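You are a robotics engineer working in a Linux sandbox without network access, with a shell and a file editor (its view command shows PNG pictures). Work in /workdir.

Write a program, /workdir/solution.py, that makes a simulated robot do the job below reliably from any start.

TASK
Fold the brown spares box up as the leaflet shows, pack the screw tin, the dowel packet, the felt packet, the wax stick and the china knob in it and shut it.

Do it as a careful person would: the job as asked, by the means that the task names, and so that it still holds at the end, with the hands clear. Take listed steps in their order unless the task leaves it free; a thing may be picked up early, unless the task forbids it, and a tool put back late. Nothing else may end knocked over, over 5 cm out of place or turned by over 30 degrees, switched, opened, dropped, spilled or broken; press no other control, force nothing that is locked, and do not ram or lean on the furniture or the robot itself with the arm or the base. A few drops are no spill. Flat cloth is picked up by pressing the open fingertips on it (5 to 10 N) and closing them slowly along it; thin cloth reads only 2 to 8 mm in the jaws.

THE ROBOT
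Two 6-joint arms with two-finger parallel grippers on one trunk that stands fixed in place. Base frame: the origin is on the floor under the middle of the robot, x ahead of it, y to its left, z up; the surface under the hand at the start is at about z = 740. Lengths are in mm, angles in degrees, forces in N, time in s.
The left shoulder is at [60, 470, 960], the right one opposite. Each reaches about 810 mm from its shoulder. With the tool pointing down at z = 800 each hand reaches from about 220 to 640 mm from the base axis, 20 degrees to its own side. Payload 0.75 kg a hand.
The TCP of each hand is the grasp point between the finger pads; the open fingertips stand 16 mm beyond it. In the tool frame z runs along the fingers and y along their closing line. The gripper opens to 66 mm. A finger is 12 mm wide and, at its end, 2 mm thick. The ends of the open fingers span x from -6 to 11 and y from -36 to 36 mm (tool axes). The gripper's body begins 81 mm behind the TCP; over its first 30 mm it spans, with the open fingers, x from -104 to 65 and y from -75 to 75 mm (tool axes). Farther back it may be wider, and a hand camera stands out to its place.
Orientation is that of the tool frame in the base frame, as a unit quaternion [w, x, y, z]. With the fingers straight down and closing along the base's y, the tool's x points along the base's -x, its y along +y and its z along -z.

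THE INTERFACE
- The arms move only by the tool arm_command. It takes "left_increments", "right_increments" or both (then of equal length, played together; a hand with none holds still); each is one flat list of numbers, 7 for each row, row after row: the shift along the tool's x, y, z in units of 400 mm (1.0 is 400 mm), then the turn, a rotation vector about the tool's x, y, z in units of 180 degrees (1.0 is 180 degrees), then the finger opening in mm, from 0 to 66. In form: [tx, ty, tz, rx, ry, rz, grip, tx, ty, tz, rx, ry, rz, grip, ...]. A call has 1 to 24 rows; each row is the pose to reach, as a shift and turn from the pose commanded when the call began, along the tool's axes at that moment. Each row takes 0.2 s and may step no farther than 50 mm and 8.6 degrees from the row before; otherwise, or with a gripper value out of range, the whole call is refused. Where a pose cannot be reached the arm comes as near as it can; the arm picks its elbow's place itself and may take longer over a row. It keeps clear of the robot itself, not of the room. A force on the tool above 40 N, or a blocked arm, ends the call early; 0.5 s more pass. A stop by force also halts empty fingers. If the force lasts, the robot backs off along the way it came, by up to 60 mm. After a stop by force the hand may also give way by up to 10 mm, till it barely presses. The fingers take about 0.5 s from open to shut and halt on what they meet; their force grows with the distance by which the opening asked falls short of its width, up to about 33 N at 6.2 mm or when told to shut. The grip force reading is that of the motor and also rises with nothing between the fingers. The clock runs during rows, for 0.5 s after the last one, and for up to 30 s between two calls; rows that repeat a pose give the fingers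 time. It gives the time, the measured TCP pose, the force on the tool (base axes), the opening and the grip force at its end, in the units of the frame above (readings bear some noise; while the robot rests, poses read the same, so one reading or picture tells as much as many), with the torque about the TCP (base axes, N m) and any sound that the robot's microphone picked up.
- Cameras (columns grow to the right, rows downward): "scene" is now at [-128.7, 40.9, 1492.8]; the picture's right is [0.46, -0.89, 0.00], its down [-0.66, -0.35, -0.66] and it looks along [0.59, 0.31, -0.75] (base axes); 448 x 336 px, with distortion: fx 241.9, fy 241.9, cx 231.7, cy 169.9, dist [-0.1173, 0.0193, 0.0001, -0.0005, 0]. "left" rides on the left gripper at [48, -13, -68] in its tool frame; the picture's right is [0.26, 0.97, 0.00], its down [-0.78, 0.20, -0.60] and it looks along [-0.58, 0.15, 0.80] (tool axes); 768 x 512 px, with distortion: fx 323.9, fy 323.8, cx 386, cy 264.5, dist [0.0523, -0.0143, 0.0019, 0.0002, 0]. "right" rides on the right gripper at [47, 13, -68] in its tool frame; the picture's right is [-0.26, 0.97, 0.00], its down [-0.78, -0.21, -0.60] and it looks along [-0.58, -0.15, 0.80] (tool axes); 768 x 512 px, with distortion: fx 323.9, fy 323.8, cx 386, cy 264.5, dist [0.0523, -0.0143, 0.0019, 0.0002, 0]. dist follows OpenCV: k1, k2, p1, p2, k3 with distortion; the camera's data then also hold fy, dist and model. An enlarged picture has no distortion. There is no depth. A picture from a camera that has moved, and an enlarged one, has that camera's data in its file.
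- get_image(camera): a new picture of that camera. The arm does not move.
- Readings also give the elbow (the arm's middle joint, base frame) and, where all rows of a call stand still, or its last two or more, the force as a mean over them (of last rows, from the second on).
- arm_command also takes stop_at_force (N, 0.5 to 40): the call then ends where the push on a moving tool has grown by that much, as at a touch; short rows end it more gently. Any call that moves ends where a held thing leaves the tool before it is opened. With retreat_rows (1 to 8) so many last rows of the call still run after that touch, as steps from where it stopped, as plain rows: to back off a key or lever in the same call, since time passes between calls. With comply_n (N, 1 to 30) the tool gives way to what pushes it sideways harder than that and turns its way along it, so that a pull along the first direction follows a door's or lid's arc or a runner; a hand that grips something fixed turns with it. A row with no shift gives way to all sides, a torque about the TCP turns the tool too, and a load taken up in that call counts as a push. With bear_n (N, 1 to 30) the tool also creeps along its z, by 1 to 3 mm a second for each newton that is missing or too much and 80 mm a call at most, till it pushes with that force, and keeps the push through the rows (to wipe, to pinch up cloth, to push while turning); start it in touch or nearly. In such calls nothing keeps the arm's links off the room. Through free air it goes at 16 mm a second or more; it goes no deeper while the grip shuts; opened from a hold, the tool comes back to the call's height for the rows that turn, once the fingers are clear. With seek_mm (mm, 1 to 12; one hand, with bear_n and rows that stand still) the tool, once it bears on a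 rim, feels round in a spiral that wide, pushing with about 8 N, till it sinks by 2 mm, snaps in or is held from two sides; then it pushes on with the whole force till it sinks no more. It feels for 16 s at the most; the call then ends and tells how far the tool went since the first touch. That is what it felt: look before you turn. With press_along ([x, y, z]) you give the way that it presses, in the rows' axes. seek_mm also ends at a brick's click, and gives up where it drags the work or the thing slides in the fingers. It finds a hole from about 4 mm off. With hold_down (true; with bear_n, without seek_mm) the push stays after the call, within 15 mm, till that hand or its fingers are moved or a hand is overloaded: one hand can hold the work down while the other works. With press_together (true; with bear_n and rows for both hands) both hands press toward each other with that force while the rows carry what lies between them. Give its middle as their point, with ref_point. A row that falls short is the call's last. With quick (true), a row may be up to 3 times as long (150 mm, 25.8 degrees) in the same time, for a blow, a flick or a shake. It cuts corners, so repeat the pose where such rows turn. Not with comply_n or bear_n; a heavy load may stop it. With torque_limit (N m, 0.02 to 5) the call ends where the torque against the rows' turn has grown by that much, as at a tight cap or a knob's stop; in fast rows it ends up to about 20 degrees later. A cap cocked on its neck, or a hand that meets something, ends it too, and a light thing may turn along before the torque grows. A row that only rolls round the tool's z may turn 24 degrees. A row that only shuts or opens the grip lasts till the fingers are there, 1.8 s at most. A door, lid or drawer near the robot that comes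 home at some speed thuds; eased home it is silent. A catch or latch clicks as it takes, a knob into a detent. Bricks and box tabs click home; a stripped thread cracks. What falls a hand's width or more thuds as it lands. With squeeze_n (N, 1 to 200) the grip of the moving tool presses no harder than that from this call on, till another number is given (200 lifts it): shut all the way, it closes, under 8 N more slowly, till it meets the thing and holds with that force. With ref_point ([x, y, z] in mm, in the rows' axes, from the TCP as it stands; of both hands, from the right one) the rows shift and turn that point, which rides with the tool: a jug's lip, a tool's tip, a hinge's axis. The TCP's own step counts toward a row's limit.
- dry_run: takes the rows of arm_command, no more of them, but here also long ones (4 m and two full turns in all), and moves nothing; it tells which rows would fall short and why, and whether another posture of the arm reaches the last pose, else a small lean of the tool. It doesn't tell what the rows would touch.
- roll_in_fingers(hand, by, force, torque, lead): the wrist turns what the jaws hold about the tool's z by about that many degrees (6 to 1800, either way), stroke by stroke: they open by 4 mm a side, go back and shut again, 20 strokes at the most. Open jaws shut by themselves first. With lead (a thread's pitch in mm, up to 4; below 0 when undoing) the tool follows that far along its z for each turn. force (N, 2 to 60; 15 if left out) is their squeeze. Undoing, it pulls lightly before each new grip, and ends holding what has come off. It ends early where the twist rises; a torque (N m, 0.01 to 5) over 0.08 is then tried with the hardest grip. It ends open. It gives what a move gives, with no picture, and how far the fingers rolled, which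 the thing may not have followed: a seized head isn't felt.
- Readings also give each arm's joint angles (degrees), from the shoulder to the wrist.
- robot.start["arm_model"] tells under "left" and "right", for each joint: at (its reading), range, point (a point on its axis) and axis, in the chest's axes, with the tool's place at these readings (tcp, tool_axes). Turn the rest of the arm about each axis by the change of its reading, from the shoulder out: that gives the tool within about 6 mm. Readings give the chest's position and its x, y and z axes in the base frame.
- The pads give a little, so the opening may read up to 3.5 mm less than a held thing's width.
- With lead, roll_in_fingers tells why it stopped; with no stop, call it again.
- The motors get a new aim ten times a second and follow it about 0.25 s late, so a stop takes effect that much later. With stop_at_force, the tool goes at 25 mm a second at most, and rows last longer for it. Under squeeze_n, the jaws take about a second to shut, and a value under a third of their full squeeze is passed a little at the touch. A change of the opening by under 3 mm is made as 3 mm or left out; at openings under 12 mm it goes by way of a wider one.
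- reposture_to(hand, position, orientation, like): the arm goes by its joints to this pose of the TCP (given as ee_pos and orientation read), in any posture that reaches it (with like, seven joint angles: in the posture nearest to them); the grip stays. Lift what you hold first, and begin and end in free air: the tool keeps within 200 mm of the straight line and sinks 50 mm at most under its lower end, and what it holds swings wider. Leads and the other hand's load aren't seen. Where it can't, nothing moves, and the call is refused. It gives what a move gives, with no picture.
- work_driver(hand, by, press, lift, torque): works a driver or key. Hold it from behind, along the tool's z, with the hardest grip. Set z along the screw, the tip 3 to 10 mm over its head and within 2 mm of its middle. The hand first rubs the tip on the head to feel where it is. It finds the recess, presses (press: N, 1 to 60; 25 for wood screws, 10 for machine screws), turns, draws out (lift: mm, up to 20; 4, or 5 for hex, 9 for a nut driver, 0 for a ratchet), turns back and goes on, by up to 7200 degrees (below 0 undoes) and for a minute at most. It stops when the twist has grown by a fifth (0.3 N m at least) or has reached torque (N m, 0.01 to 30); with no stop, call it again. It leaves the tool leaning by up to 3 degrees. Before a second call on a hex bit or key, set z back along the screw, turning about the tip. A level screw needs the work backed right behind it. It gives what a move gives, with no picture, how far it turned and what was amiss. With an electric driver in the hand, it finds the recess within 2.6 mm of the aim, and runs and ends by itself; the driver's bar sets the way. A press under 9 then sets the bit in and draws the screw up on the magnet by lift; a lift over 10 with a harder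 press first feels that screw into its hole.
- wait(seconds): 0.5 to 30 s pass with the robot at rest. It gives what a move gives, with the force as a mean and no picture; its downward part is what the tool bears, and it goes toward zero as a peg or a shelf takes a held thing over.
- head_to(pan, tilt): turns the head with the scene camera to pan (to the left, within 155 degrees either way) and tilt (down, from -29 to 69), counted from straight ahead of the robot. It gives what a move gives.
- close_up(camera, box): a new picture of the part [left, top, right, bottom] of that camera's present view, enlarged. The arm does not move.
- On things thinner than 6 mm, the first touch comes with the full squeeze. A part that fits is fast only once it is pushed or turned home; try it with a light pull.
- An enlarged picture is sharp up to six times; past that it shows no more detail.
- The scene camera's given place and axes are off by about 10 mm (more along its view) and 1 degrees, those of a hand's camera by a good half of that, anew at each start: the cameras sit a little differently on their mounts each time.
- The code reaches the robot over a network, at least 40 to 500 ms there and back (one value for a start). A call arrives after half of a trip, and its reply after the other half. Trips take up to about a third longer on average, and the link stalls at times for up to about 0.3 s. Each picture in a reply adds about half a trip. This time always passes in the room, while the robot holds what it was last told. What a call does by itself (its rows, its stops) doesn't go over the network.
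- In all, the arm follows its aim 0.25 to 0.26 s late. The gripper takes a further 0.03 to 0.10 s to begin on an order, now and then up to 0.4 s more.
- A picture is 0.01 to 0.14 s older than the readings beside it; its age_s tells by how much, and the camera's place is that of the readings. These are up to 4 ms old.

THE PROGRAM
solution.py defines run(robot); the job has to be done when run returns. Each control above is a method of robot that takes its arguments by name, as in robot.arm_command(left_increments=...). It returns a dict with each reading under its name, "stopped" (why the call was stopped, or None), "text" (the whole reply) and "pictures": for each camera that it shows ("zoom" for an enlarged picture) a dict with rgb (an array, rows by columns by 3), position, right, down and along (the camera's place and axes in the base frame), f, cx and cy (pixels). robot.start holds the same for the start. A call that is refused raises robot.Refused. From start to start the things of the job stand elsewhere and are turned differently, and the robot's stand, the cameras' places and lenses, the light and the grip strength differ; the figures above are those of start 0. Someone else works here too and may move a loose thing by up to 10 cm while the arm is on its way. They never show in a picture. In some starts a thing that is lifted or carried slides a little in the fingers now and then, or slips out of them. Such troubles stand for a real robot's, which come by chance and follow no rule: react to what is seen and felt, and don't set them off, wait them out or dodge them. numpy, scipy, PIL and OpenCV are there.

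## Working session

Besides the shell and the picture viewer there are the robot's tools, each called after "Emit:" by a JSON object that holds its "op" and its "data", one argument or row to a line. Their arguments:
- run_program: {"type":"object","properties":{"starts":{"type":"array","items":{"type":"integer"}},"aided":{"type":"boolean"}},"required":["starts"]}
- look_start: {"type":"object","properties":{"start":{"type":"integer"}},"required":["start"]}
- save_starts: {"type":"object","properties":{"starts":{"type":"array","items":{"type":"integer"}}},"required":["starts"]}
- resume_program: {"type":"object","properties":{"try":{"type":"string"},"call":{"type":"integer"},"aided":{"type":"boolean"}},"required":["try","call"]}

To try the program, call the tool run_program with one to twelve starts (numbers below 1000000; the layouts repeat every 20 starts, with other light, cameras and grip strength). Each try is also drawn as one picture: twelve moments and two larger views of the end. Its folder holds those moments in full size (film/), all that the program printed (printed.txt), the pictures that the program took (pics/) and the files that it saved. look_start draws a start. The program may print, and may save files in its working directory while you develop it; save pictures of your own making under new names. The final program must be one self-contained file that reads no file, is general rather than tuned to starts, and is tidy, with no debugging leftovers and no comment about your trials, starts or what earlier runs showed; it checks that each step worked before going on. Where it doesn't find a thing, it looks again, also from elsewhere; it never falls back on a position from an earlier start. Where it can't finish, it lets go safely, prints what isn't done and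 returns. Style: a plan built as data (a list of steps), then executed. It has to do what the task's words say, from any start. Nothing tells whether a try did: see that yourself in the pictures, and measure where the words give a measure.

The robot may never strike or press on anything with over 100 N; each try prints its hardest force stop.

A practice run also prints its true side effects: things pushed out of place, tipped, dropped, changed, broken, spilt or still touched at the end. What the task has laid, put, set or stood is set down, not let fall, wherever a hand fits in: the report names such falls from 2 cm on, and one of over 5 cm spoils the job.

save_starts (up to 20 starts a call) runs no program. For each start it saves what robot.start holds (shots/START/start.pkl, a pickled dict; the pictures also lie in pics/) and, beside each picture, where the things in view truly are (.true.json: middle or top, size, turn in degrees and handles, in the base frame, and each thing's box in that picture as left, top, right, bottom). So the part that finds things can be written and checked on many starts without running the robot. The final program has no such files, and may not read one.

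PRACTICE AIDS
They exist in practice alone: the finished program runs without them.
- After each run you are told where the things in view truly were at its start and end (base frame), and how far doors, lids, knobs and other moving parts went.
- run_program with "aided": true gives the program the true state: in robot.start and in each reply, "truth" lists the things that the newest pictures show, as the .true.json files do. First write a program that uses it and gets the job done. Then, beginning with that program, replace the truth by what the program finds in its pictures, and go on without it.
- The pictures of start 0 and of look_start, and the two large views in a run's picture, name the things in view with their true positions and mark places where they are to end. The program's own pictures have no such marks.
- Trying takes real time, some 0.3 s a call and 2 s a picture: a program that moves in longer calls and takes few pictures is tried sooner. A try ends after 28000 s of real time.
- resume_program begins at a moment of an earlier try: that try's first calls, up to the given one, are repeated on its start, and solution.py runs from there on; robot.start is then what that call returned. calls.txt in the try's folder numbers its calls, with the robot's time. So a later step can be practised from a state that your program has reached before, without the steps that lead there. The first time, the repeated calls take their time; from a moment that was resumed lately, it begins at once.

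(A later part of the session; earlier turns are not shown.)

```bash
cd /workdir && ls && ls dev && wc -l dev/* && cat dev/fold.py
```

```text
__pycache__
b.sh
calls.sh
dev
flat.pkl
flat2.pkl
geo.py
lib.py
mont.py
pics
rect.py
rect2.py
runs
shots
solution.py
start0
t1.py
t2.py
t3.py
t4.py
t5.py
t6.py
t7.py
t8.py
tab.py
v
zm.sh
aid.py
arm.py
base.py
box.py
e1.py
fold.py
kin.py
vis.py
   70 dev/aid.py
  118 dev/arm.py
   49 dev/base.py
   81 dev/box.py
    8 dev/e1.py
  170 dev/fold.py
   50 dev/kin.py
   76 dev/vis.py
  622 total

class Crease:
    """The upright plane across a level hinge: s runs outward from the hinge, z up."""
    def __init__(c, B, point, out, length, turn):
        c.deepest = length + 3
        c.B, c.h, c.o, c.length, c.turn = B, np.array([*point, 0.0]), np.array([*out, 0.0]), length, turn
    def on(c, b, r=None, side=1.5):
        cb, sb = cs(b)
        return (c.length if r is None else r) * np.array([cb, sb]) + side * np.array([sb, -cb])
    def shifted(c, s):
        c = copy.copy(c); c.h = c.h + s * c.o
        return c
    def read(c, L, finger):
        p = apply(inv(c.B) @ L.now, (3.3, finger * c.turn * L.width / 2, 16)) - c.h
        return np.array([p @ c.o, p[2]])
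    def tool(c, lean, w, tip, finger, back=0.0):
        """Pose with the inner (-1) or outer (1) fingertip at tip, leaning inward by lean."""
        ca, sa = cs(lean); R = frame(-Z * ca + c.o * sa, c.o * c.turn)
        return c.B @ at(R, (3.3, finger * c.turn * w / 2, 16 - back), c.h + c.o * tip[0] + Z * tip[1])

def bear(L, points, force, **kw):
    """Runs through the points pressing down, and corrects the press by what is felt on the way."""
    for i in range(0, len(points), 3):
        L.path(points[i:i + 3], hold=0, push=-Z * (force + L.extra), **kw)
        L.extra = np.clip(L.extra + .6 * (force - L.force[2]), -10, 12)

def touch(L, c, lean, W, tip, finger):
    """Sets one fingertip down lightly and tells the height at which it is read there."""
    L.path([c.tool(lean, W, (tip[0], tip[1] + 5), finger)], hold=0)
    L.path([c.tool(lean, W, (tip[0], tip[1] - 1), finger)], mm=2, push=-Z * 6, hold=2)
    return c.read(L, finger)[1]

def lift(L, c, by=42, W=66):
    n = c.length
    travel(L, c.tool(2, W, (n + 5 - W, 70), -1), W)
    zp = touch(L, c, 2, W, (n + 1 - W, 1.4), -1)
    L.path([c.tool(2, W, (n + 1 - W, 7), -1)], hold=0)
    zo = touch(L, c, -6, W, (n + 7, -1.4), 1)
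    level = -math.degrees(math.asin((zp - zo) / W))
    L.path([c.tool(-6, W, (n + 7, zo + .4), 1)]); L.path([c.tool(-6, W, (n - 5, zo + .4), 1)], mm=2)
    edge, ze = c.read(L, 1); p = np.array([edge - W, zp])
    L.path([c.tool(-6, W, (edge, zo), 1), c.tool(level - .4, W, (edge, zo), 1)], deg=2, push=-Z * 8)
    L.path([(c.tool(level - .4, W - 1, p, -1), W - 6)], hold=4, squeeze_n=7, push=-Z * 14)
    w = L.width + 1; d = w - n
    def P(a, up=0, g=None):
        ca, sa = cs(a - level); x = d * ca + math.sqrt(n * n - (d * sa) ** 2)
        return c.tool(a, g or x, p + [0, up], -1), g or x - 6
    L.path([P(level + a) for a in (1, 2, 3.5)], hold=0, push=-Z * 16, squeeze_n=7)
    bear(L, [P(a) for a in np.arange(3, by + .1, 3)], 16); L.wait(2); show(L, 'lifted')
    L.path([P(by * (1 - .7 * f), 8 * f, 66) for f in np.linspace(.1, 1, 6)], hold=0, squeeze_n=200)
    L.path([c.tool(0, 66, p + [0, 65], -1)])

def squeeze_plan(c, b0, d, top, most=46):
    """(angle, lean, opening) while the outer finger folds the flap toward the inner one, which stands d inside the crease."""
    p = np.array([-d, 1.5]); h = (c.on(b0) - p)[1]; out = []
    for b in np.arange(b0, top + .1, 1.0):
        v = c.on(b) - p; a = math.degrees(math.atan2(v[1], v[0]) - math.asin(min(1, h / np.linalg.norm(v))))
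        if out and b > 90 + out[-1][1] - 20: a = out[-1][1] + .6
        if a > most and 90 + most - b > 42: break
        a = min(a, most); ca, sa = cs(a); cb, sb = cs(b)
        if b < 90 + a + 5: w = v @ [ca, sa] - .098 * (v @ [-sa, ca])
        else: w = ((c.on(b, 0) - p) @ [sb, -cb]) / (ca * sb - sa * cb)
        if b > 100 and (c.on(b, side=-1.5) - p) @ [ca, sa] < -.098 * (v @ [-sa, ca]) - 1: break
        out.append((b, a, w))
    return np.array(out)

def thin(plan, deg=4, mm=3.2):
    keep = [plan[0]]
    for row in plan[1:]:
        if abs(row[1] - keep[-1][1]) >= deg or abs(row[2] - keep[-1][2]) >= mm: keep.append(row)
    return np.array(keep + [plan[-1]])

def squeeze(L, c, b0, top=146, most=44, wait=6):
    e = c.on(b0); d = 66 + .098 * e[1] - e[0]; nudge = 3 if d < c.deepest else 0; d = min(d - 1, c.deepest); p = np.array([-d, 1.5])
    plan = thin(squeeze_plan(c, b0, d, top if d > 28 else min(top, 122), most))
    c = c.shifted(-nudge); out = e[0] + nudge + 7 - 66
    travel(L, c.tool(-1, 66, (out, max(70, e[1] + 12)), -1))
    L.path([c.tool(-1, 66, (out, max(5, e[1] - 8)), -1)], mm=15, hold=0); L.path([c.tool(-1, 66, p + [0, 3.5], -1)], mm=4)
    L.path([c.tool(0, 66, p, -1)], mm=2); L.path([c.tool(0, 66, p, -1)], push=-Z * 16)
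    for part, f, press in ((plan[plan[:, 0] < 100], 9, 20), (plan[plan[:, 0] >= 100], 20, 20)):
        bear(L, [(c.tool(a, w - 2, p, -1), max(0, w - 3)) for b, a, w in part], press, squeeze_n=f)
    L.wait(wait if plan[-1][0] > top - 5 else 2); show(L, 'sq%.0f' % plan[-1][0])
    b, a, w = plan[-1]
    L.path([(c.tool(a, x, p, -1), x) for x in np.linspace(w, 66, 8)], hold=0, push=-Z * 8, squeeze_n=200)
    L.path([(c.tool(a * .3, 66, p + [0, 15], -1), 66), (c.tool(0, 66, (max(-40, p[0]), 70), -1), 66)])

def recover(L):
    for i in range(3):
        try:
            T = L.aim; back = pose(T[:3, :3], T[:3, 3] - 12 * T[:3, 2] + Z * 8)
            L.path([(back, 66), (pose(T[:3, :3], back[:3, 3] - 50 * T[:3, 2] + 40 * Z), 66)], mm=8, squeeze_n=200); return
        except Stopped as e: print('again', e)

def ear_plan(B, name, A, top=150, lean=2):
    side, (_, v0), (_, sv), poly = PANELS[name]; su = np.sign(poly[0][0]); e0 = A[name]; turn = -su * sv
    H = np.array([su * 96.4, v0]); S = inv(B @ panel_poses(A)[side])
    polar = lambda r, e: H + r * np.array([-su * cs(e)[1], sv * cs(e)[0]])
    room = min(1, (64.5 - 53 * max(0, cs(A[side])[0])) / 70); gamma = min(e0 + min(50, math.degrees(math.asin(room))), 105); P = polar(70, gamma); out = []
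    for phi in np.arange(e0 - 40, 170, 2.0):
        o = polar(np.interp(phi - gamma, (10, 50), (46, 44)), phi) - P; w = np.linalg.norm(o); tilt = np.interp(phi, (52, 80), (14, 0))
        if w > 66 and phi > gamma: break
        if w > 67.5: continue
        w = min(w, 66); R = Crease(np.eye(4), P, unit(o), 0, turn).tool(lean, w, (0, 0), -1)[:3, :3] @ ry(tilt)
        T = B @ at(R, (-1.7, -turn * w / 2, 16), (*P, 1.5))
        F = apply(S @ T, np.concatenate([finger_corners(w, turn, d)[4:] for d in range(2, 66, 3)]))
        r = np.hypot(F[:, 2], F[:, 1] - v0); e = np.degrees(np.arctan2(F[:, 2], sv * (F[:, 1] - v0)) + 1.4 / r)
        ok = in_polygon(poly, np.column_stack([F[:, 0], v0 + sv * r])); k = np.argmax(np.where(ok, e, -99))
        out.append((T, w, e[k], abs(F[k, 0]) - 96.4, r[k]))
        if e[k] >= top: break
    return turn, out

def ear(L, B, name, A, top=148, wait=5, press=22):
    turn, plan = ear_plan(B, name, A, top)
    plan = plan[:([L.reaches(r[0], 6) for r in plan] + [False]).index(False)]
    keep = [plan[0]]
    for row in plan[1:]:
        if abs(row[1] - keep[-1][1]) >= 3.1 or gap(row[0], keep[-1][0])[1] > 5: keep.append(row)
    keep.append(plan[-1]); T, w = plan[0][:2]; o = T[:3, 1] * turn * [1, 1, 0]
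    mv = lambda T, d: pose(T[:3, :3], T[:3, 3] + d)
    travel(L, mv(T, Z * 70 + o * 9), w)
    L.path([mv(T, Z * 40 + o * 9), mv(T, Z * 8)], mm=10, hold=0); L.path([T], mm=3)
    L.path([T], push=-Z * press)
    for i in range(0, len(keep), 6):
        bear(L, [r[:2] for r in keep[i:i + 6]], press)
    L.wait(wait); show(L, 'ear%.0f' % plan[-1][2])
    back = [r[:2] for r in keep[::-1] if r[2] > .6 * plan[-1][2] - 15]
    L.path(back, push=-Z * 8, hold=0)
    L.path([mv(back[-1][0], Z * 75)])

def travel(L, T, w=66, height=850):
    L.extra = 0.0
    if gap(L.aim, T)[1] > 60 or gap(L.aim, T)[0] > 60 or L.lost:
        up = lambda T: pose(T[:3, :3], (*T[:2, 3], max(T[2, 3], height)))
        L.path([(up(L.aim), w)], hold=0); L.repost(up(T))
    L.path([(T, w)])

def turn_for(L, poses):
    """The way round of the hand that keeps the wrist farthest from its limits."""
    def room(turn):
        qs = [L.joints(T) for T in poses(turn)]
        return -999 if any(q is None for q in qs) else min(np.minimum(q - Q_LOW, Q_HIGH - q)[[3, 5]].min() for q in qs)
    return max((1, -1), key=room)

def roll(L, c, fw, h, x=29):
    on = lambda fw, h: 61.8 * np.array(cs(fw)) + x * np.array(cs(fw + h)) + 1.4 * np.array(cs(fw + h - 90))
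    T = lambda p, w, a=0: (c.tool(a, w, p, -1), w)
    travel(L, T(on(fw, h) + [8, 28], 66, -12)[0]); L.path([T(on(fw, h) + [0, 4], 66, -12)], mm=8)
    for s, z, w, a in ((65, 60, 62, -12), (40, 58, 48, -12), (20, 56, 40, -12), (0, 53, 38, -12), (-10, 51, 38, -12), (-14, 46, 36, -10), (-16, 41, 32, -6), (-17, 35, 26, -3), (-18, 28, 19, 0), (-18, 22, 13, 0), (-18, 18, 8, 0), (-18, 16, 0, 0)):
        for again in range(3):
            try: L.path([(T((s - max(w, 8) * cs(a)[0], z), w, a)[0], max(0, w - 3 * (z < 45)))], mm=2.5, squeeze_n=8 if w > 20 else 20); break
            except Stopped as e:
                print(L.r['stopped'])
                if 'held' not in str(e): raise
        show(L, 'r')
    L.wait(3); show(L, 'held')
    L.path([T((-38, 16), 30, 0)], squeeze_n=200); show(L, 'open'); L.path([T((-38, 100), 30, 0)])

def seat(L, c):
    R = c.tool(0, 0, (0, 0), 1)[:3, :3]
    R = min((R @ rz(a) for a in (90, -90)), key=lambda R: abs(L.joints(pose(R, L.aim[:3, 3]))[5]))
    T = lambda s, z: at(R, (3.3, 0, 16), apply(c.B, c.h + c.o * s + Z * z))
    travel(L, T(-3, 80), 50); L.path([T(-3, 64)], mm=5)
    for s, z, f in ((-3.5, 60, 10), (-5, 58, 20), (-6, 56.5, 28)):
        L.path([T(s, z)], mm=1, push=-Z * f); show(L, 'p')
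    L.wait(3); show(L, 'held'); L.path([T(-5, 80)]); show(L, 'up')

def pinch(L, c, z=14):
    T = lambda w, z: (c.tool(0, w, (-3.4 - w / 2, z), -1), w)
    travel(L, T(66, 75)[0]); L.path([T(66, z)], mm=8); L.path([T(30, z), T(14, z)], mm=3); show(L, 'c')
    L.path([T(0, z)], hold=4, squeeze_n=200); show(L, 'pinch'); L.path([T(66, z)]); L.path([T(66, 80)])
```

```bash
cd /workdir && cat dev/arm.py dev/aid.py dev/e1.py
```

```text
def weight_torques(name, q):
    T, P, A = chain(name, q)
    masses = [((P[1] + P[2]) / 2, 0.8, 1), ((P[2] + P[3]) / 2, 0.7, 2), (0.6 * P[3] + 0.4 * T[:3, 3], 0.8, 5)]
    return np.array([sum(-9.81e-3 * m * ((p - P[j])[1] * A[j][0] - (p - P[j])[0] * A[j][1]) for p, m, link in masses if link >= j) for j in range(6)])

def lead(name, q, way, push=None):
    """How far the joints must be told beyond q to get there, against their sag and play, and to push with a force."""
    g = weight_torques(name, q)
    drag = np.array([.2, .6, .5, .1, .15, .03]); torque = drag * way
    if push is not None:
        T, P, A = chain(name, q); torque = torque + np.cross(A, T[:3, 3] - P) @ push / 1000
    side = np.clip(torque / drag, -1, 1)
    return (np.array([0, -.15, 0, 0, 0, 0]) - np.array([0, .17, .145, .5, .55, 0]) * g
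            + side * (np.array([.19, .42, .41, .17, .22, .18]) + np.array([0, .09, 0, 0, 0, 0]) * np.abs(g))
            + (torque - drag * side) / np.array([3.5, 6.5, 6.5, .9, 1.8, .5]))
LOG = []

class Stopped(Exception):
    pass

class Arm:
    def __init__(s, robot, name):
        s.robot, s.name = robot, name
        s.offset, s.shift, s.mount = np.zeros(6), np.zeros(3), MOUNT[name]
        s.way = np.zeros(6); s.trim = np.zeros(6); s.lost = False
        s.take(robot.start)
        s.sent = s.q.copy(); s.aim_q = s.q.copy(); s.grip = s.width
    def take(s, r):
        s.r = r
        if s.name + '_ee_pos' not in r: return
        q = np.delete(r[s.name + '_joint angles'], 2); T, P, A = chain(s.name, q)
        J = np.cross(A, T[:3, 3] - P).T * math.pi / 180
        s.q = q + J.T @ np.linalg.solve(J @ J.T + 16 * np.eye(3), np.array(r[s.name + '_ee_pos']) - T[:3, 3])
        s.width = r[s.name + '_grip_width']; s.force = np.array(r[s.name + '_ft_force'])
    def true(s, q):
        T = fk(s.name, q + s.offset); T[:3, 3] += s.shift
        return T
    @property
    def now(s): return s.true(s.q)
    @property
    def aim(s): return s.true(s.aim_q)
    def joints(s, T, near=None):
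        q = ik(s.name, pose(T[:3, :3], T[:3, 3] - s.shift), None if near is None else near + s.offset)
        return None if q is None else q - s.offset
    def repost(s, T, q=None):
        q = s.joints(T) if q is None else q
        way = np.sign(q - s.q); sent = q + lead(s.name, q, way); C = fk(s.name, sent)
        r = s.robot.reposture_to(hand=s.name, position=[float(a) for a in C[:3, 3]], orientation=matrix_quat(C[:3, :3]), like=[float(a) for a in np.insert(sent, 2, 0)])
        s.sent, s.aim_q, s.way, s.trim = sent, q, way, np.zeros(6); s.take(r); s.lost = False
        return r
    def send(s, rows, **kw):
        fine = []; q0, g0 = s.sent, s.grip
        for q, g in rows:
            d, a = gap(fk(s.name, q0), fk(s.name, q)); n = max(1, math.ceil(d / 45), math.ceil(a / 8))
            fine += [(q0 + (q - q0) * k / n, g0 + (g - g0) * k / n) for k in range(1, n + 1)]; q0, g0 = q, g
        rows = fine
        for i in range(0, len(rows), 24):
            part = rows[i:i + 24]; I = inv(fk(s.name, s.sent)); flat = []
            for sent, g in part:
                D = I @ fk(s.name, sent)
                flat += [*(D[:3, 3] / 400), *(rotvec(D[:3, :3]) / 180), min(66, max(0, g))]
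            r = s.robot.arm_command(**{s.name + '_increments': [float(a) for a in flat]}, **kw)
            s.take(r); s.sent, s.grip = part[-1]
            if r['stopped']:
                s.sent = s.q.copy(); s.aim_q = s.q.copy(); s.lost = True; raise Stopped(r['stopped'][:90])
        LOG.append((s.sent.copy(), s.q.copy(), s.way.copy(), s.aim_q.copy(), s.force.copy(), r[s.name + '_ft_torque']))
        return r
    def path(s, points, mm=25, deg=6.5, hold=1, push=None, **kw):
        rows = []; A, g0, q, anchor = s.aim, s.grip, s.aim_q, s.aim_q.copy()
        for w in points:
            B, g = w if isinstance(w, tuple) else (w, g0)
            d, a = gap(A, B); n = max(1, math.ceil(d / mm - 1e-6), math.ceil(a / deg - 1e-6))
            todo = [(i / n, 1 / n) for i in range(n, 0, -1)]
            while todo:
                f, step = todo.pop(); ahead = s.joints(blend(A, B, f), q)
                if ahead is None or (ahead < Q_LOW).any() or (ahead > Q_HIGH).any(): raise Stopped('out of reach %s' % ahead)
                if abs(ahead[3] - q[3]) > 6 and step > .02 / n:
                    todo += [(f, step / 2), (f - step / 2, step / 2)]; continue
                q = ahead; moved = np.abs(q - anchor) > 0.08
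                s.way = np.where(moved, np.sign(q - anchor), s.way); anchor = np.where(moved, q, anchor)
                rows.append((q + lead(s.name, q, s.way, push) + s.trim, g0 + (g - g0) * f))
            A, g0 = B, g
        s.aim_q = q
        return s.send(rows + [rows[-1]] * hold, **kw)
    def reaches(s, T, margin=3):
        q = s.joints(T)
        return q is not None and (q > Q_LOW + margin).all() and (q < Q_HIGH - margin).all()
    def wait(s, seconds): s.take(s.robot.wait(seconds=seconds))
    def go(s, T, grip=None, **kw):
        return s.path([(T, s.grip if grip is None else grip)], **kw)
    def error(s):
        return s.now[:3, 3] - s.aim[:3, 3], rotvec(s.now[:3, :3] @ s.aim[:3, :3].T)

CAL = {13: ([-0.75, -0.27, 0.51, 3.12, 0.61, -0.29], [4, 3.9, .6], [0.04, 0.23, -0.46, -2.49, 2.13, -7.02], (463.3, 361.9, .37)),
       1: ([0.96, 0.21, -0.28, -2.96, -1.34, -1.2], [-6.45, -1.75, 0], [0.33, 0.77, 0.11, 1.81, -3.14, -12.98], (451.2, 395.7, 5.94)),
       2: ([1.1, 0.14, -0.09, -4.1, 1.21, 1.44], [3.93, -4.22, .86], [0.03, 0.1, -0.65, 5.04, -3.16, -12.79], (431.8, 387.2, -4.68))}
def setup(robot, start):
    np.set_printoptions(precision=1, suppress=True, linewidth=200)
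    L = Arm(robot, 'left'); o, sh, m, b = CAL[start]
    L.offset, L.shift, L.mount = np.array(o), np.array(sh), MOUNT['left'] @ nudge(np.array(m))
    return L, pose(rz(b[2]), (b[0], b[1], 741.4))
DOWN = frame(-Z, Y)

def truth(r):
    return {t['name'].replace('brown spares box ', ''): t for t in r.get('truth', [])}
def show(L, tag, B=None, r=None):
    T = truth(r or L.r); b = T.get('brown spares box', {})
    ang = {''.join(w[0] for w in n.split()) + ('d' if n == 'lid' else ''): t['now'] for n, t in T.items() if 'now' in t and abs(t['now']) > .4}
    print(tag, 'err', L.error()[0], 'w', L.width, 'gf', L.r[L.name + '_finger_force'], 'F', L.force, 'box', b.get('centre'), b.get('yaw'), b.get('tilt'), ang, [l for l in L.r['text'].split('\n') if not l.startswith(('left_','right_','time_s','chest','head pan','left joints allow','right joints allow'))] or '')
def peek(robot, box=None):
    r = robot.get_image(camera='scene') if box is None else robot.close_up(camera='scene', box=box)
    return r
def zoom_at(robot, P, size=110):
    p = Picture(robot.start['pictures']['scene']); u, v = p.project(apply(inv(p.given), P))
    return robot.close_up(camera='scene', box=[int(u - size / 2), int(v - size * .375), int(u + size / 2), int(v + size * .375)])
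def at(R, point, target):
    return pose(R, np.asarray(target, float) - R @ np.asarray(point, float))

def cs(a): return math.cos(math.radians(a)), math.sin(math.radians(a))
ANG = {n: 0.0 for n in NAMES}
def true_state(r):
    T = truth(r)
    for n, t in T.items():
        if n in ANG and 'now' in t: ANG[n] = t['now']
    PP = panel_poses(ANG); A = []; W = []
    if 'brown spares box' in T: A.append((0, 0, 0)); W.append(T['brown spares box']['centre'])
    for n, t in T.items():
        if n in ANG and 'pivot' in t:
            par, a, way, poly = PANELS[n]; chain_ = []
            while par != 'base': chain_.append(par); par = PANELS[par][0]
            if all(p in T for p in chain_) and 'ear' not in n and 'wing' not in n:
                A.append(apply(PP[n], (a[0], 0, 0) if way[0] else (0, a[1], 0))); W.append(t['pivot'])
    A, W = np.array(A, float)[:, :2], np.array(W, float)[:, :2]
    a, w = A - A.mean(0), W - W.mean(0)
    yaw = math.degrees(math.atan2((a[:, 0] * w[:, 1] - a[:, 1] * w[:, 0]).sum(), (a * w).sum())) if len(A) > 1 else T['brown spares box']['yaw']
    R = rz(yaw); p = W.mean(0) - R[:2, :2] @ A.mean(0)
    B = pose(R, (*p, 741.5))
    for hidden, child in (('front wall', 'wall top'), ('front wall', 'inner wall'), ('back wall', 'lid')):
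        if hidden not in T and child in T:
            q = apply(inv(B), T[child]['pivot']); ANG[hidden] = math.degrees(math.atan2(q[2], abs(q[1]) - 81.6))
            if child == 'inner wall': ANG[hidden] -= math.degrees(math.atan2(6.8 * cs(ANG['wall top'])[1], 55 + 6.8 * cs(ANG['wall top'])[0]))
    return B, dict(ANG)
SHORT = {n: ''.join(w[0] for w in n.split()) + ('d' if n == 'lid' else '') for n in NAMES}
def show(L, tag, r=None):
    r = r or L.r; B, A = true_state(r); b = truth(r).get('brown spares box', {})
    extra = [l for l in L.r['text'].split('\n') if not l.startswith(('left_', 'right_', 'time_s', 'chest', 'head pan', 'left joints allow', 'right joints allow', 'stops so', 'stopped'))]
    print(tag, 'e', L.error()[0].round().astype(int), 'w%.0f g%.0f' % (L.width, L.r[L.name + '_finger_force']), 'F', L.force.round().astype(int),
          'B %.0f %.0f %.0f' % (B[0, 3], B[1, 3], math.degrees(math.atan2(B[1, 0], B[0, 0]))), 't%s' % b['tilt'] if b.get('tilt') else '',
          ' '.join('%s=%.0f' % (SHORT[n], a) for n, a in A.items() if abs(a) > 1.5 and SHOWN.get(n) != round(a)), extra or '')
    SHOWN.update({n: round(a) for n, a in A.items()})
SHOWN = {}

def state(L):
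    L.robot.get_image(camera='left'); r1 = L.robot.wait(seconds=.5); true_state(r1)
    L.robot.get_image(camera='scene'); L.take(L.robot.wait(seconds=.5)); r = dict(truth=r1['truth'] + L.r['truth'])
    B, A = true_state(r); print('  =', ' '.join('%s=%.0f' % (SHORT[n], a) for n, a in A.items() if abs(a) > 1.5 and SEEN.get(n) != round(a)), end=' | '); SEEN.update({n: round(a) for n, a in A.items()})
    return B, A
SEEN = {}
def attempt(L, f):
    try: f()
    except Stopped as e: 
        show(L, 'STOP %s' % str(e).replace('(left hand)', '')[11:64]); recover(L); STOPS.append(e)
        if len(STOPS) > 3: raise SystemExit
STOPS = []
def crease(L, name, B):
    parent, point, way, poly = PANELS[name]; poly = np.array(poly)
    length = ((poly - point) @ way).max()
    if 'wing' in name: point = (point[0], 222)
    if name == 'inner wall': length = 53.4
    if name == 'front wall': length = 63.2
    c = Crease(B, point, way, length, 1)
    if name == 'inner wall': c.deepest = 45
    def poses(turn):
        c.turn = turn; return [c.tool(a, 60, (-10, 0), -1) for a in (0, 25, 50)]
    c.turn = turn_for(L, poses)
    if way[1]: c.h += 10 * inv(B)[:3, :3] @ c.tool(0, 0, (0, 0), 1)[:3, 0]
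    return c
def raise_flap(L, name, top=146, goal=80, wait=6, tries=6):
    for i in range(tries):
        B, A = state(L); b = A[name] + (A['wall top'] if name == 'inner wall' else 0); c = crease(L, name, B)
        if b >= goal: break
        attempt(L, lambda: lift(L, c, W=56 if name == 'inner wall' else 66) if b < 7 else squeeze(L, c, b, top, wait=wait))
def fold_ear(L, name, goal=86, tries=2):
    for i in range(tries):
        B, A = state(L)
        if A[name] >= goal: break
        attempt(L, lambda: ear(L, B, name, A))
def run(robot):
    L,B=setup(robot,1); L.grip=0; L.sent=L.q.copy(); T=L.now
    L.path([(T,66)],hold=2,squeeze_n=200); L.path([pose(T[:3,:3],T[:3,3]+70*Z)]); L.lost=True
    B,A=state(L); show(L,'s'); c=crease(L,'front wall',B)
    attempt(L,lambda:seat(L,c))
    B,A=state(L); c=crease(L,'front wall',B)
    attempt(L,lambda:pinch(L,c))
    state(L)
```

```bash
cd /workdir && cat dev/base.py dev/box.py dev/kin.py dev/vis.py; cat b.sh calls.sh zm.sh mont.py lib.py
```

```text
import copy
import math
import numpy as np
import cv2
from scipy.spatial.transform import Rotation, Slerp
from scipy.optimize import least_squares

def unit(v):
    v = np.asarray(v, float)
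    return v / np.linalg.norm(v)

def rot(axis, deg):
    return Rotation.from_rotvec(unit(axis) * math.radians(deg)).as_matrix()

X, Y, Z = np.eye(3)

def pose(R=np.eye(3), p=(0, 0, 0)):
    T = np.eye(4); T[:3, :3] = R; T[:3, 3] = p
    return T

def inv(T):
    return pose(T[:3, :3].T, -T[:3, :3].T @ T[:3, 3])

def apply(T, P):
    return np.asarray(P, float) @ T[:3, :3].T + T[:3, 3]

def rotvec(R):
    return np.degrees(Rotation.from_matrix(R).as_rotvec())

def from_rotvec(v):
    return Rotation.from_rotvec(np.radians(v)).as_matrix()

def frame(z, y):
    z = unit(z); y = unit(np.asarray(y, float) - z * (z @ y))
    return np.column_stack([np.cross(y, z), y, z])

def quat_matrix(q):
    return Rotation.from_quat([q[1], q[2], q[3], q[0]]).as_matrix()

def matrix_quat(R):
    q = Rotation.from_matrix(R).as_quat()
    return [float(q[3]), float(q[0]), float(q[1]), float(q[2])]

def blend(A, B, s):
    return pose(A[:3, :3] @ from_rotvec(s * rotvec(A[:3, :3].T @ B[:3, :3])), A[:3, 3] + s * (B[:3, 3] - A[:3, 3]))

def gap(A, B):
    return np.linalg.norm(A[:3, 3] - B[:3, 3]), np.linalg.norm(rotvec(A[:3, :3].T @ B[:3, :3]))


CARD = 2.8
TABLE = 740.0
def mirrored(half):
    return half + [(-u, v) for u, v in reversed(half)]
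def flip(poly, su, sv):
    return [(su * u, sv * v) for u, v in poly]
EAR = [(99.3, 78.2), (149.9, 78.2), (149.9, 118), (140.5, 138.4), (99.3, 138.4)]
WING = [(92.3, 143), (97.5, 143), (110.5, 150.5), (122, 163), (131.5, 178), (139.3, 194.5), (139.3, 265.2), (94, 283), (92.3, 283)]
SIDE_WALL = [(96.4, -78.2), (151.7, -78.2), (151.7, 78.2), (96.4, 78.2)]
# name: parent, a point of the hinge, the way the panel points from it when flat, outline in the flat blank
PANELS = {
    'base': (None, None, None, mirrored([(96.4, -81.6), (96.4, 81.6)])),
    'left side': ('base', (-96.4, 0), (-1, 0), flip(SIDE_WALL, -1, 1)),
    'right side': ('base', (96.4, 0), (1, 0), SIDE_WALL),
    'left front ear': ('left side', (0, -78.2), (0, -1), flip(EAR, -1, -1)),
    'right front ear': ('right side', (0, -78.2), (0, -1), flip(EAR, 1, -1)),
    'left back ear': ('left side', (0, 78.2), (0, 1), flip(EAR, -1, 1)),
    'right back ear': ('right side', (0, 78.2), (0, 1), EAR),
    'front wall': ('base', (0, -81.6), (0, -1), mirrored([(96.4, -81.6), (96.4, -136.6)])),
    'wall top': ('front wall', (0, -136.6), (0, -1), mirrored([(93.8, -136.6), (93.8, -143.4)])),
    'inner wall': ('wall top', (0, -143.4), (0, -1), mirrored([(93.8, -143.4), (91, -196.8), (71.2, -196.8), (69.7, -199.8), (36.6, -199.8), (35, -196.8)])),
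    'back wall': ('base', (0, 81.6), (0, 1), mirrored([(96.4, 81.6), (96.4, 136.4)])),
    'lid': ('back wall', (0, 136.4), (0, 1), mirrored([(92.3, 136.4), (92.3, 290)])),
    'left lid wing': ('lid', (-92.3, 0), (-1, 0), flip(WING, -1, 1)),
    'right lid wing': ('lid', (92.3, 0), (1, 0), WING),
    'lid flap': ('lid', (0, 290), (0, 1), mirrored([(87.6, 290), (75.8, 337)])),
}
NAMES = list(PANELS)

def panel_poses(angles):
    """Where each panel's flat coordinates go in the box's frame."""
    T = {'base': np.eye(4)}
    for name in NAMES[1:]:
        parent, at, way, _ = PANELS[name]
        a = angles.get(name, 0.0)
        R = ry(-way[0] * a) if way[0] else rx(way[1] * a); p = np.array([*at, 0.0])
        T[name] = T[parent] @ pose(R, p - R @ p)
    return T

def outline_samples(step=4.0):
    """Points on the cut edges: panel, edge number, place, direction and outward normal."""
    rows = []; edge = 0
    polys = {n: np.array(PANELS[n][3], np.float32) for n in NAMES}
    for k, name in enumerate(NAMES):
        poly = polys[name]
        for a, b in zip(poly, np.roll(poly, -1, 0)):
            length = np.linalg.norm(b - a); d = (b - a) / length; n = np.array([d[1], -d[0]])
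            if cv2.pointPolygonTest(poly, tuple(map(float, (a + b) / 2 + 0.3 * n)), False) > 0: n = -n
            count = int(round(length / step)); edge += 1
            for f in (np.arange(count) + 0.5) / max(count, 1):
                p = a + (b - a) * f
                near = [o for o in NAMES if o != name and cv2.pointPolygonTest(polys[o], tuple(map(float, p + 0.5 * n)), False) > 0]
                if not near: rows.append((k, edge, *p, *d, *n))
    return np.array(rows)
OUTLINE = outline_samples()

def in_polygon(poly, P):
    a = np.asarray(poly, float); b = np.roll(a, -1, 0); x, y = P[:, :1], P[:, 1:2]
    cross = ((a[:, 1] > y) != (b[:, 1] > y)) & (x < a[:, 0] + (y - a[:, 1]) * (b[:, 0] - a[:, 0]) / (b[:, 1] - a[:, 1] + 1e-9))
    return cross.sum(1) % 2 == 1

def depth_along(T, rays):
    """For rays from the camera: the multiple of each ray at which it first meets a panel, and that panel."""
    best = np.full(len(rays), np.inf); which = np.full(len(rays), -1)
    for k, name in enumerate(NAMES):
        I = inv(T[name]); o = I[:3, 3]; d = rays @ I[:3, :3].T
        s = -o[2] / (d[:, 2] + 1e-9)
        hit = (s > 0) & (s < best) & in_polygon(PANELS[name][3], o[:2] + s[:, None] * d[:, :2])
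        best[hit] = s[hit]; which[hit] = k
    return best, which

def finger_mask(pic, mount, width):
    mask = np.zeros((pic.h, pic.w), np.uint8); I = inv(mount)
    for sign in (-1, 1):
        for C in (finger_corners(width, sign, 55), np.array([[x, sign * (width / 2 + y), z] for x, z in ((22, -36), (30, -48), (-24, -40), (-28, -60), (26, -58)) for y in (4, 27)])):
            P = apply(I, np.concatenate([C + (C[j] - C) * f for j in range(len(C)) for f in (0, .25, .5)]))
            P = P[P[:, 2] > 8]
            cv2.fillConvexPoly(mask, cv2.convexHull(np.clip(pic.project(P), -2000, 2000).astype(np.int32)), 1)
    dark = cv2.morphologyEx((pic.rgb.max(2) < 75).astype(np.uint8), cv2.MORPH_OPEN, np.ones((5, 5), np.uint8))
    return cv2.dilate(mask | dark, np.ones((9, 9), np.uint8))

SIDE = {'left': -1, 'right': 1}
Q_LOW = np.array([-175, -104, 2, -175, -105, -175.])
Q_HIGH = np.array([175, 70, 178, 175, 126, 175.])
TOOL_AXES = np.array([[0, 0, 1], [0, 1, 0], [-1, 0, 0.]])

def rx(a):
    c, s = math.cos(math.radians(a)), math.sin(math.radians(a))
    return np.array([[1, 0, 0], [0, c, -s], [0, s, c]])
def ry(a):
    c, s = math.cos(math.radians(a)), math.sin(math.radians(a))
    return np.array([[c, 0, s], [0, 1, 0], [-s, 0, c]])
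def rz(a):
    c, s = math.cos(math.radians(a)), math.sin(math.radians(a))
    return np.array([[c, -s, 0], [s, c, 0], [0, 0, 1]])

def chain(name, q):
    m = SIDE[name]
    S = np.array([60, -470. * m, 960])
    R1 = rz(m * q[0]); R2 = R1 @ ry(q[1]); E = S + R2 @ [59.55, 0, 300]
    R3 = R2 @ ry(q[2] - 90); W = E + R3[:, 0] * 300
    R4 = R3 @ rx(m * q[3]); R5 = R4 @ ry(q[4]); R6 = R5 @ rx(m * q[5])
    T = pose(R6 @ TOOL_AXES, W + R6[:, 0] * 199.7)
    axes = np.array([m * Z, R1[:, 1], R1[:, 1], m * R3[:, 0], R4[:, 1], m * R5[:, 0]])
    return T, np.array([S, S, E, W, W, W]), axes

def fk(name, q):
    return chain(name, q)[0]

def ik(name, T, near=None):
    m = SIDE[name]
    R6 = T[:3, :3] @ TOOL_AXES.T
    d = T[:3, 3] - 199.7 * R6[:, 0] - [60, -470. * m, 960]
    a, b, L = math.hypot(59.55, 300), 300., np.linalg.norm(d)
    if L > a + b - 0.01 or L < 80:
        return None
    phi = math.degrees(math.atan2(d[1], d[0]))
    up = math.degrees(math.atan2(d[2], math.hypot(d[0], d[1])))
    A = math.degrees(math.acos((a * a + L * L - b * b) / (2 * a * L)))
    B = math.degrees(math.acos((b * b + L * L - a * a) / (2 * b * L)))
    q2 = 90 - up - A - math.degrees(math.atan2(59.55, 300))
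    q3 = B - up + 90 - q2
    M = (rz(phi) @ ry(q2 + q3 - 90)).T @ R6
    out = []
    for s in (1, -1):
        q5 = s * math.degrees(math.acos(np.clip(M[0, 0], -1, 1)))
        q4 = math.degrees(math.atan2(s * M[1, 0], -s * M[2, 0]))
        q6 = math.degrees(math.atan2(s * M[0, 1], s * M[0, 2]))
        out.append(np.array([m * phi, q2, q3, m * q4, q5, m * q6]))
    return out[0] if near is None else min(out, key=lambda q: np.abs(q - near)[3:].sum())

from scipy.ndimage import map_coordinates, gaussian_filter1d

def nudge(x):
    return pose(from_rotvec(x[:3]), x[3:6])

class Picture:
    def __init__(s, p):
        s.rgb = p['rgb']; s.f, s.fy, s.cx, s.cy = p['f'], p.get('fy', p['f']), p['cx'], p['cy']
        s.dist = np.array(p.get('dist', np.zeros(5)), float)
        s.given = pose(frame(p['along'], p['down']), p['position'])
        s.h, s.w = s.rgb.shape[:2]
        s.log = np.log(cv2.GaussianBlur(s.rgb.astype(np.float32), (0, 0), 0.8) + 12)
    def project(s, P):
        z = np.maximum(P[..., 2], 1.0); x, y = P[..., 0] / z, P[..., 1] / z
        k1, k2, p1, p2 = s.dist[:4]; r = np.minimum(x * x + y * y, 2.6); k = 1 + k1 * r + k2 * r * r
        return np.stack([s.f * (x * k + 2 * p1 * x * y + p2 * (r + 2 * x * x)) + s.cx,
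                         s.fy * (y * k + p1 * (r + 2 * y * y) + 2 * p2 * x * y) + s.cy], -1)
    def inside(s, uv, margin=3):
        return (uv[..., 0] > margin) & (uv[..., 0] < s.w - 1 - margin) & (uv[..., 1] > margin) & (uv[..., 1] < s.h - 1 - margin)
    def sample(s, image, uv):
        uv = uv.astype(np.float32).reshape(len(uv), -1, 2)
        return cv2.remap(image, uv[..., 0] - PIXEL, uv[..., 1] - PIXEL, cv2.INTER_LINEAR, borderMode=cv2.BORDER_REPLICATE)

PIXEL = 0.0
MOUNT = {'left': pose(frame([-.577, .153, .802], [-.778, .205, -.597]), [47.4, -12.5, -68.4]),
         'right': pose(frame([-.577, -.153, .802], [-.778, -.205, -.597]), [47.4, 12.5, -68.4])}
FINGER = dict(xp=8.4, xm=-1.7, t=1.63, bp=0.2, bm=0.356, ao=0.44, ai=0.098, h=0.04)

def finger_corners(width, sign, back, F=FINGER):
    h = width / 2 + F['h']
    return np.array([[x, sign * y, 16 - d] for d in (0, back) for x, y in (
        (F['xp'] + F['bp'] * d, h + F['t'] + F['ao'] * d), (F['xp'] + F['bp'] * d, h + F['ai'] * d),
        (F['xm'] - F['bm'] * d, h + F['ai'] * d), (F['xm'] - F['bm'] * d, h + F['t'] + F['ao'] * d))])

def finger_outline(width, mount):
    """(sign, corner a, corner b, fraction) of points on the fingers' silhouettes."""
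    out = []
    for sign in (-1, 1):
        P = apply(inv(mount), finger_corners(width, sign, 40)); xy = P[:, :2] / P[:, 2:]
        hull = cv2.convexHull(xy.astype(np.float32), returnPoints=False)[:, 0]
        for a, b in zip(hull, np.roll(hull, -1)):
            if min(a, b) < 4:
                n = int(np.linalg.norm(xy[a] - xy[b]) * 324 / (3 if max(a, b) < 4 else 8))
                out += [(sign, a, b, f) for f in np.linspace(0, 1, n + 2)[1:-1]]
    return np.array(out)

def finger_points(width, outline, F=FINGER):
    C = np.array([finger_corners(width, -1, 40, F), finger_corners(width, 1, 40, F)])
    k = (outline[:, 0] > 0).astype(int); A, B = C[k, outline[:, 1].astype(int)], C[k, outline[:, 2].astype(int)]
    return A + (B - A) * outline[:, 3:], (B - A) / np.linalg.norm(B - A, axis=1)[:, None]

def finger_edges(pic, width, mount, reach, F=FINGER):
    outline = finger_outline(width, mount); P, D = finger_points(width, outline, F); I = inv(mount)
    uv = pic.project(apply(I, P)); t = pic.project(apply(I, P + 0.2 * D)) - uv
    n = np.stack([t[:, 1], -t[:, 0]], 1) / np.linalg.norm(t, axis=1)[:, None]
    steps = np.arange(-reach - 2, reach + 2.1, 0.5)
    line = np.exp(pic.sample(pic.log, uv[:, None] + n[:, None] * steps[:, None])).mean(2)
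    slope = gaussian_filter1d(line, 2, axis=1, order=1) * 2
    inner = np.roll(line, 6, axis=1)
    slope = np.where(inner < 105, slope, 0)[:, 4:-4]; k = slope.argmax(1)
    ok = (slope.max(1) > 8) & pic.inside(uv, 8) & (k > 0) & (k < slope.shape[1] - 1)
    i = np.flatnonzero(ok); a, b, c = slope[i, k[i] - 1], slope[i, k[i]], slope[i, k[i] + 1]
    offset = steps[4:-4][k[i]] + 0.25 * (a - c) / np.minimum(a - 2 * b + c, -1e-6)
    return outline[i], uv[i] + n[i] * offset[:, None], n[i]

def fit_mount(name, shots, F=FINGER):
    x = np.zeros(6); sigma = np.array([.4] * 3 + [4, 4, 10])
    for reach in (40, 25, 12, 6, 3):
        found = [finger_edges(pic, w, MOUNT[name] @ nudge(x), reach, F) for pic, w in shots]
        points = [finger_points(w, f[0], F)[0] for f, (_, w) in zip(found, shots)]
        def residual(x):
            I = inv(MOUNT[name] @ nudge(x))
            return np.concatenate([((pic.project(apply(I, P)) - uv) * n).sum(1) for (pic, _), P, (_, uv, n) in zip(shots, points, found)] + [x / sigma * 0.5])
        fit = least_squares(residual, x, loss='cauchy', f_scale=reach / 5); x = fit.x
    return MOUNT[name] @ nudge(x), x, fit.fun[:-6]
#!/bin/bash
cd /workdir; cat "${@/#/dev/}" > solution.py; python3 -m py_compile solution.py
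#!/bin/bash
# numbers of the calls just before each look of a run
cd /workdir; d=${1:-$(ls -d runs/* | sort | tail -1)}; echo $d; awk '/get_image/{n++; if(n%2) printf "%d ", $1-1}' $d/calls.txt; echo
#!/bin/bash
# montage of the zooms of the newest (or given) run
cd /workdir; d=${3:-$(ls -d runs/* | sort | tail -1)}; python3 mont.py v/m.png ${1:-3} ${2:-420} $(ls $d/pics/*zoom.png) && echo $d $(ls $d/pics/*zoom.png | wc -l)
import sys
from PIL import Image, ImageDraw
# usage: mont.py out cols width files...
out,cols,w=sys.argv[1],int(sys.argv[2]),int(sys.argv[3]); fs=sys.argv[4:]
ims=[Image.open(f).convert('RGB') for f in fs]
h=max(int(w*i.size[1]/i.size[0]) for i in ims); rows=(len(ims)+cols-1)//cols
W=Image.new('RGB',(w*cols,h*rows))
for k,(im,f) in enumerate(zip(ims,fs)):
    im=im.resize((w,int(w*im.size[1]/im.size[0])),Image.LANCZOS); ImageDraw.Draw(im).text((3,3),f.split('/')[-1],fill=(255,0,0))
    W.paste(im,((k%cols)*w,(k//cols)*h))
W.save(out)
import pickle,glob,json,os,sys
def use(*fs):
    g=sys._getframe(1).f_globals
    for f in fs: exec(compile(open('/workdir/dev/'+f).read(),f,'exec'),g)
    g['np'].set_printoptions(precision=2,suppress=True,linewidth=200)
```

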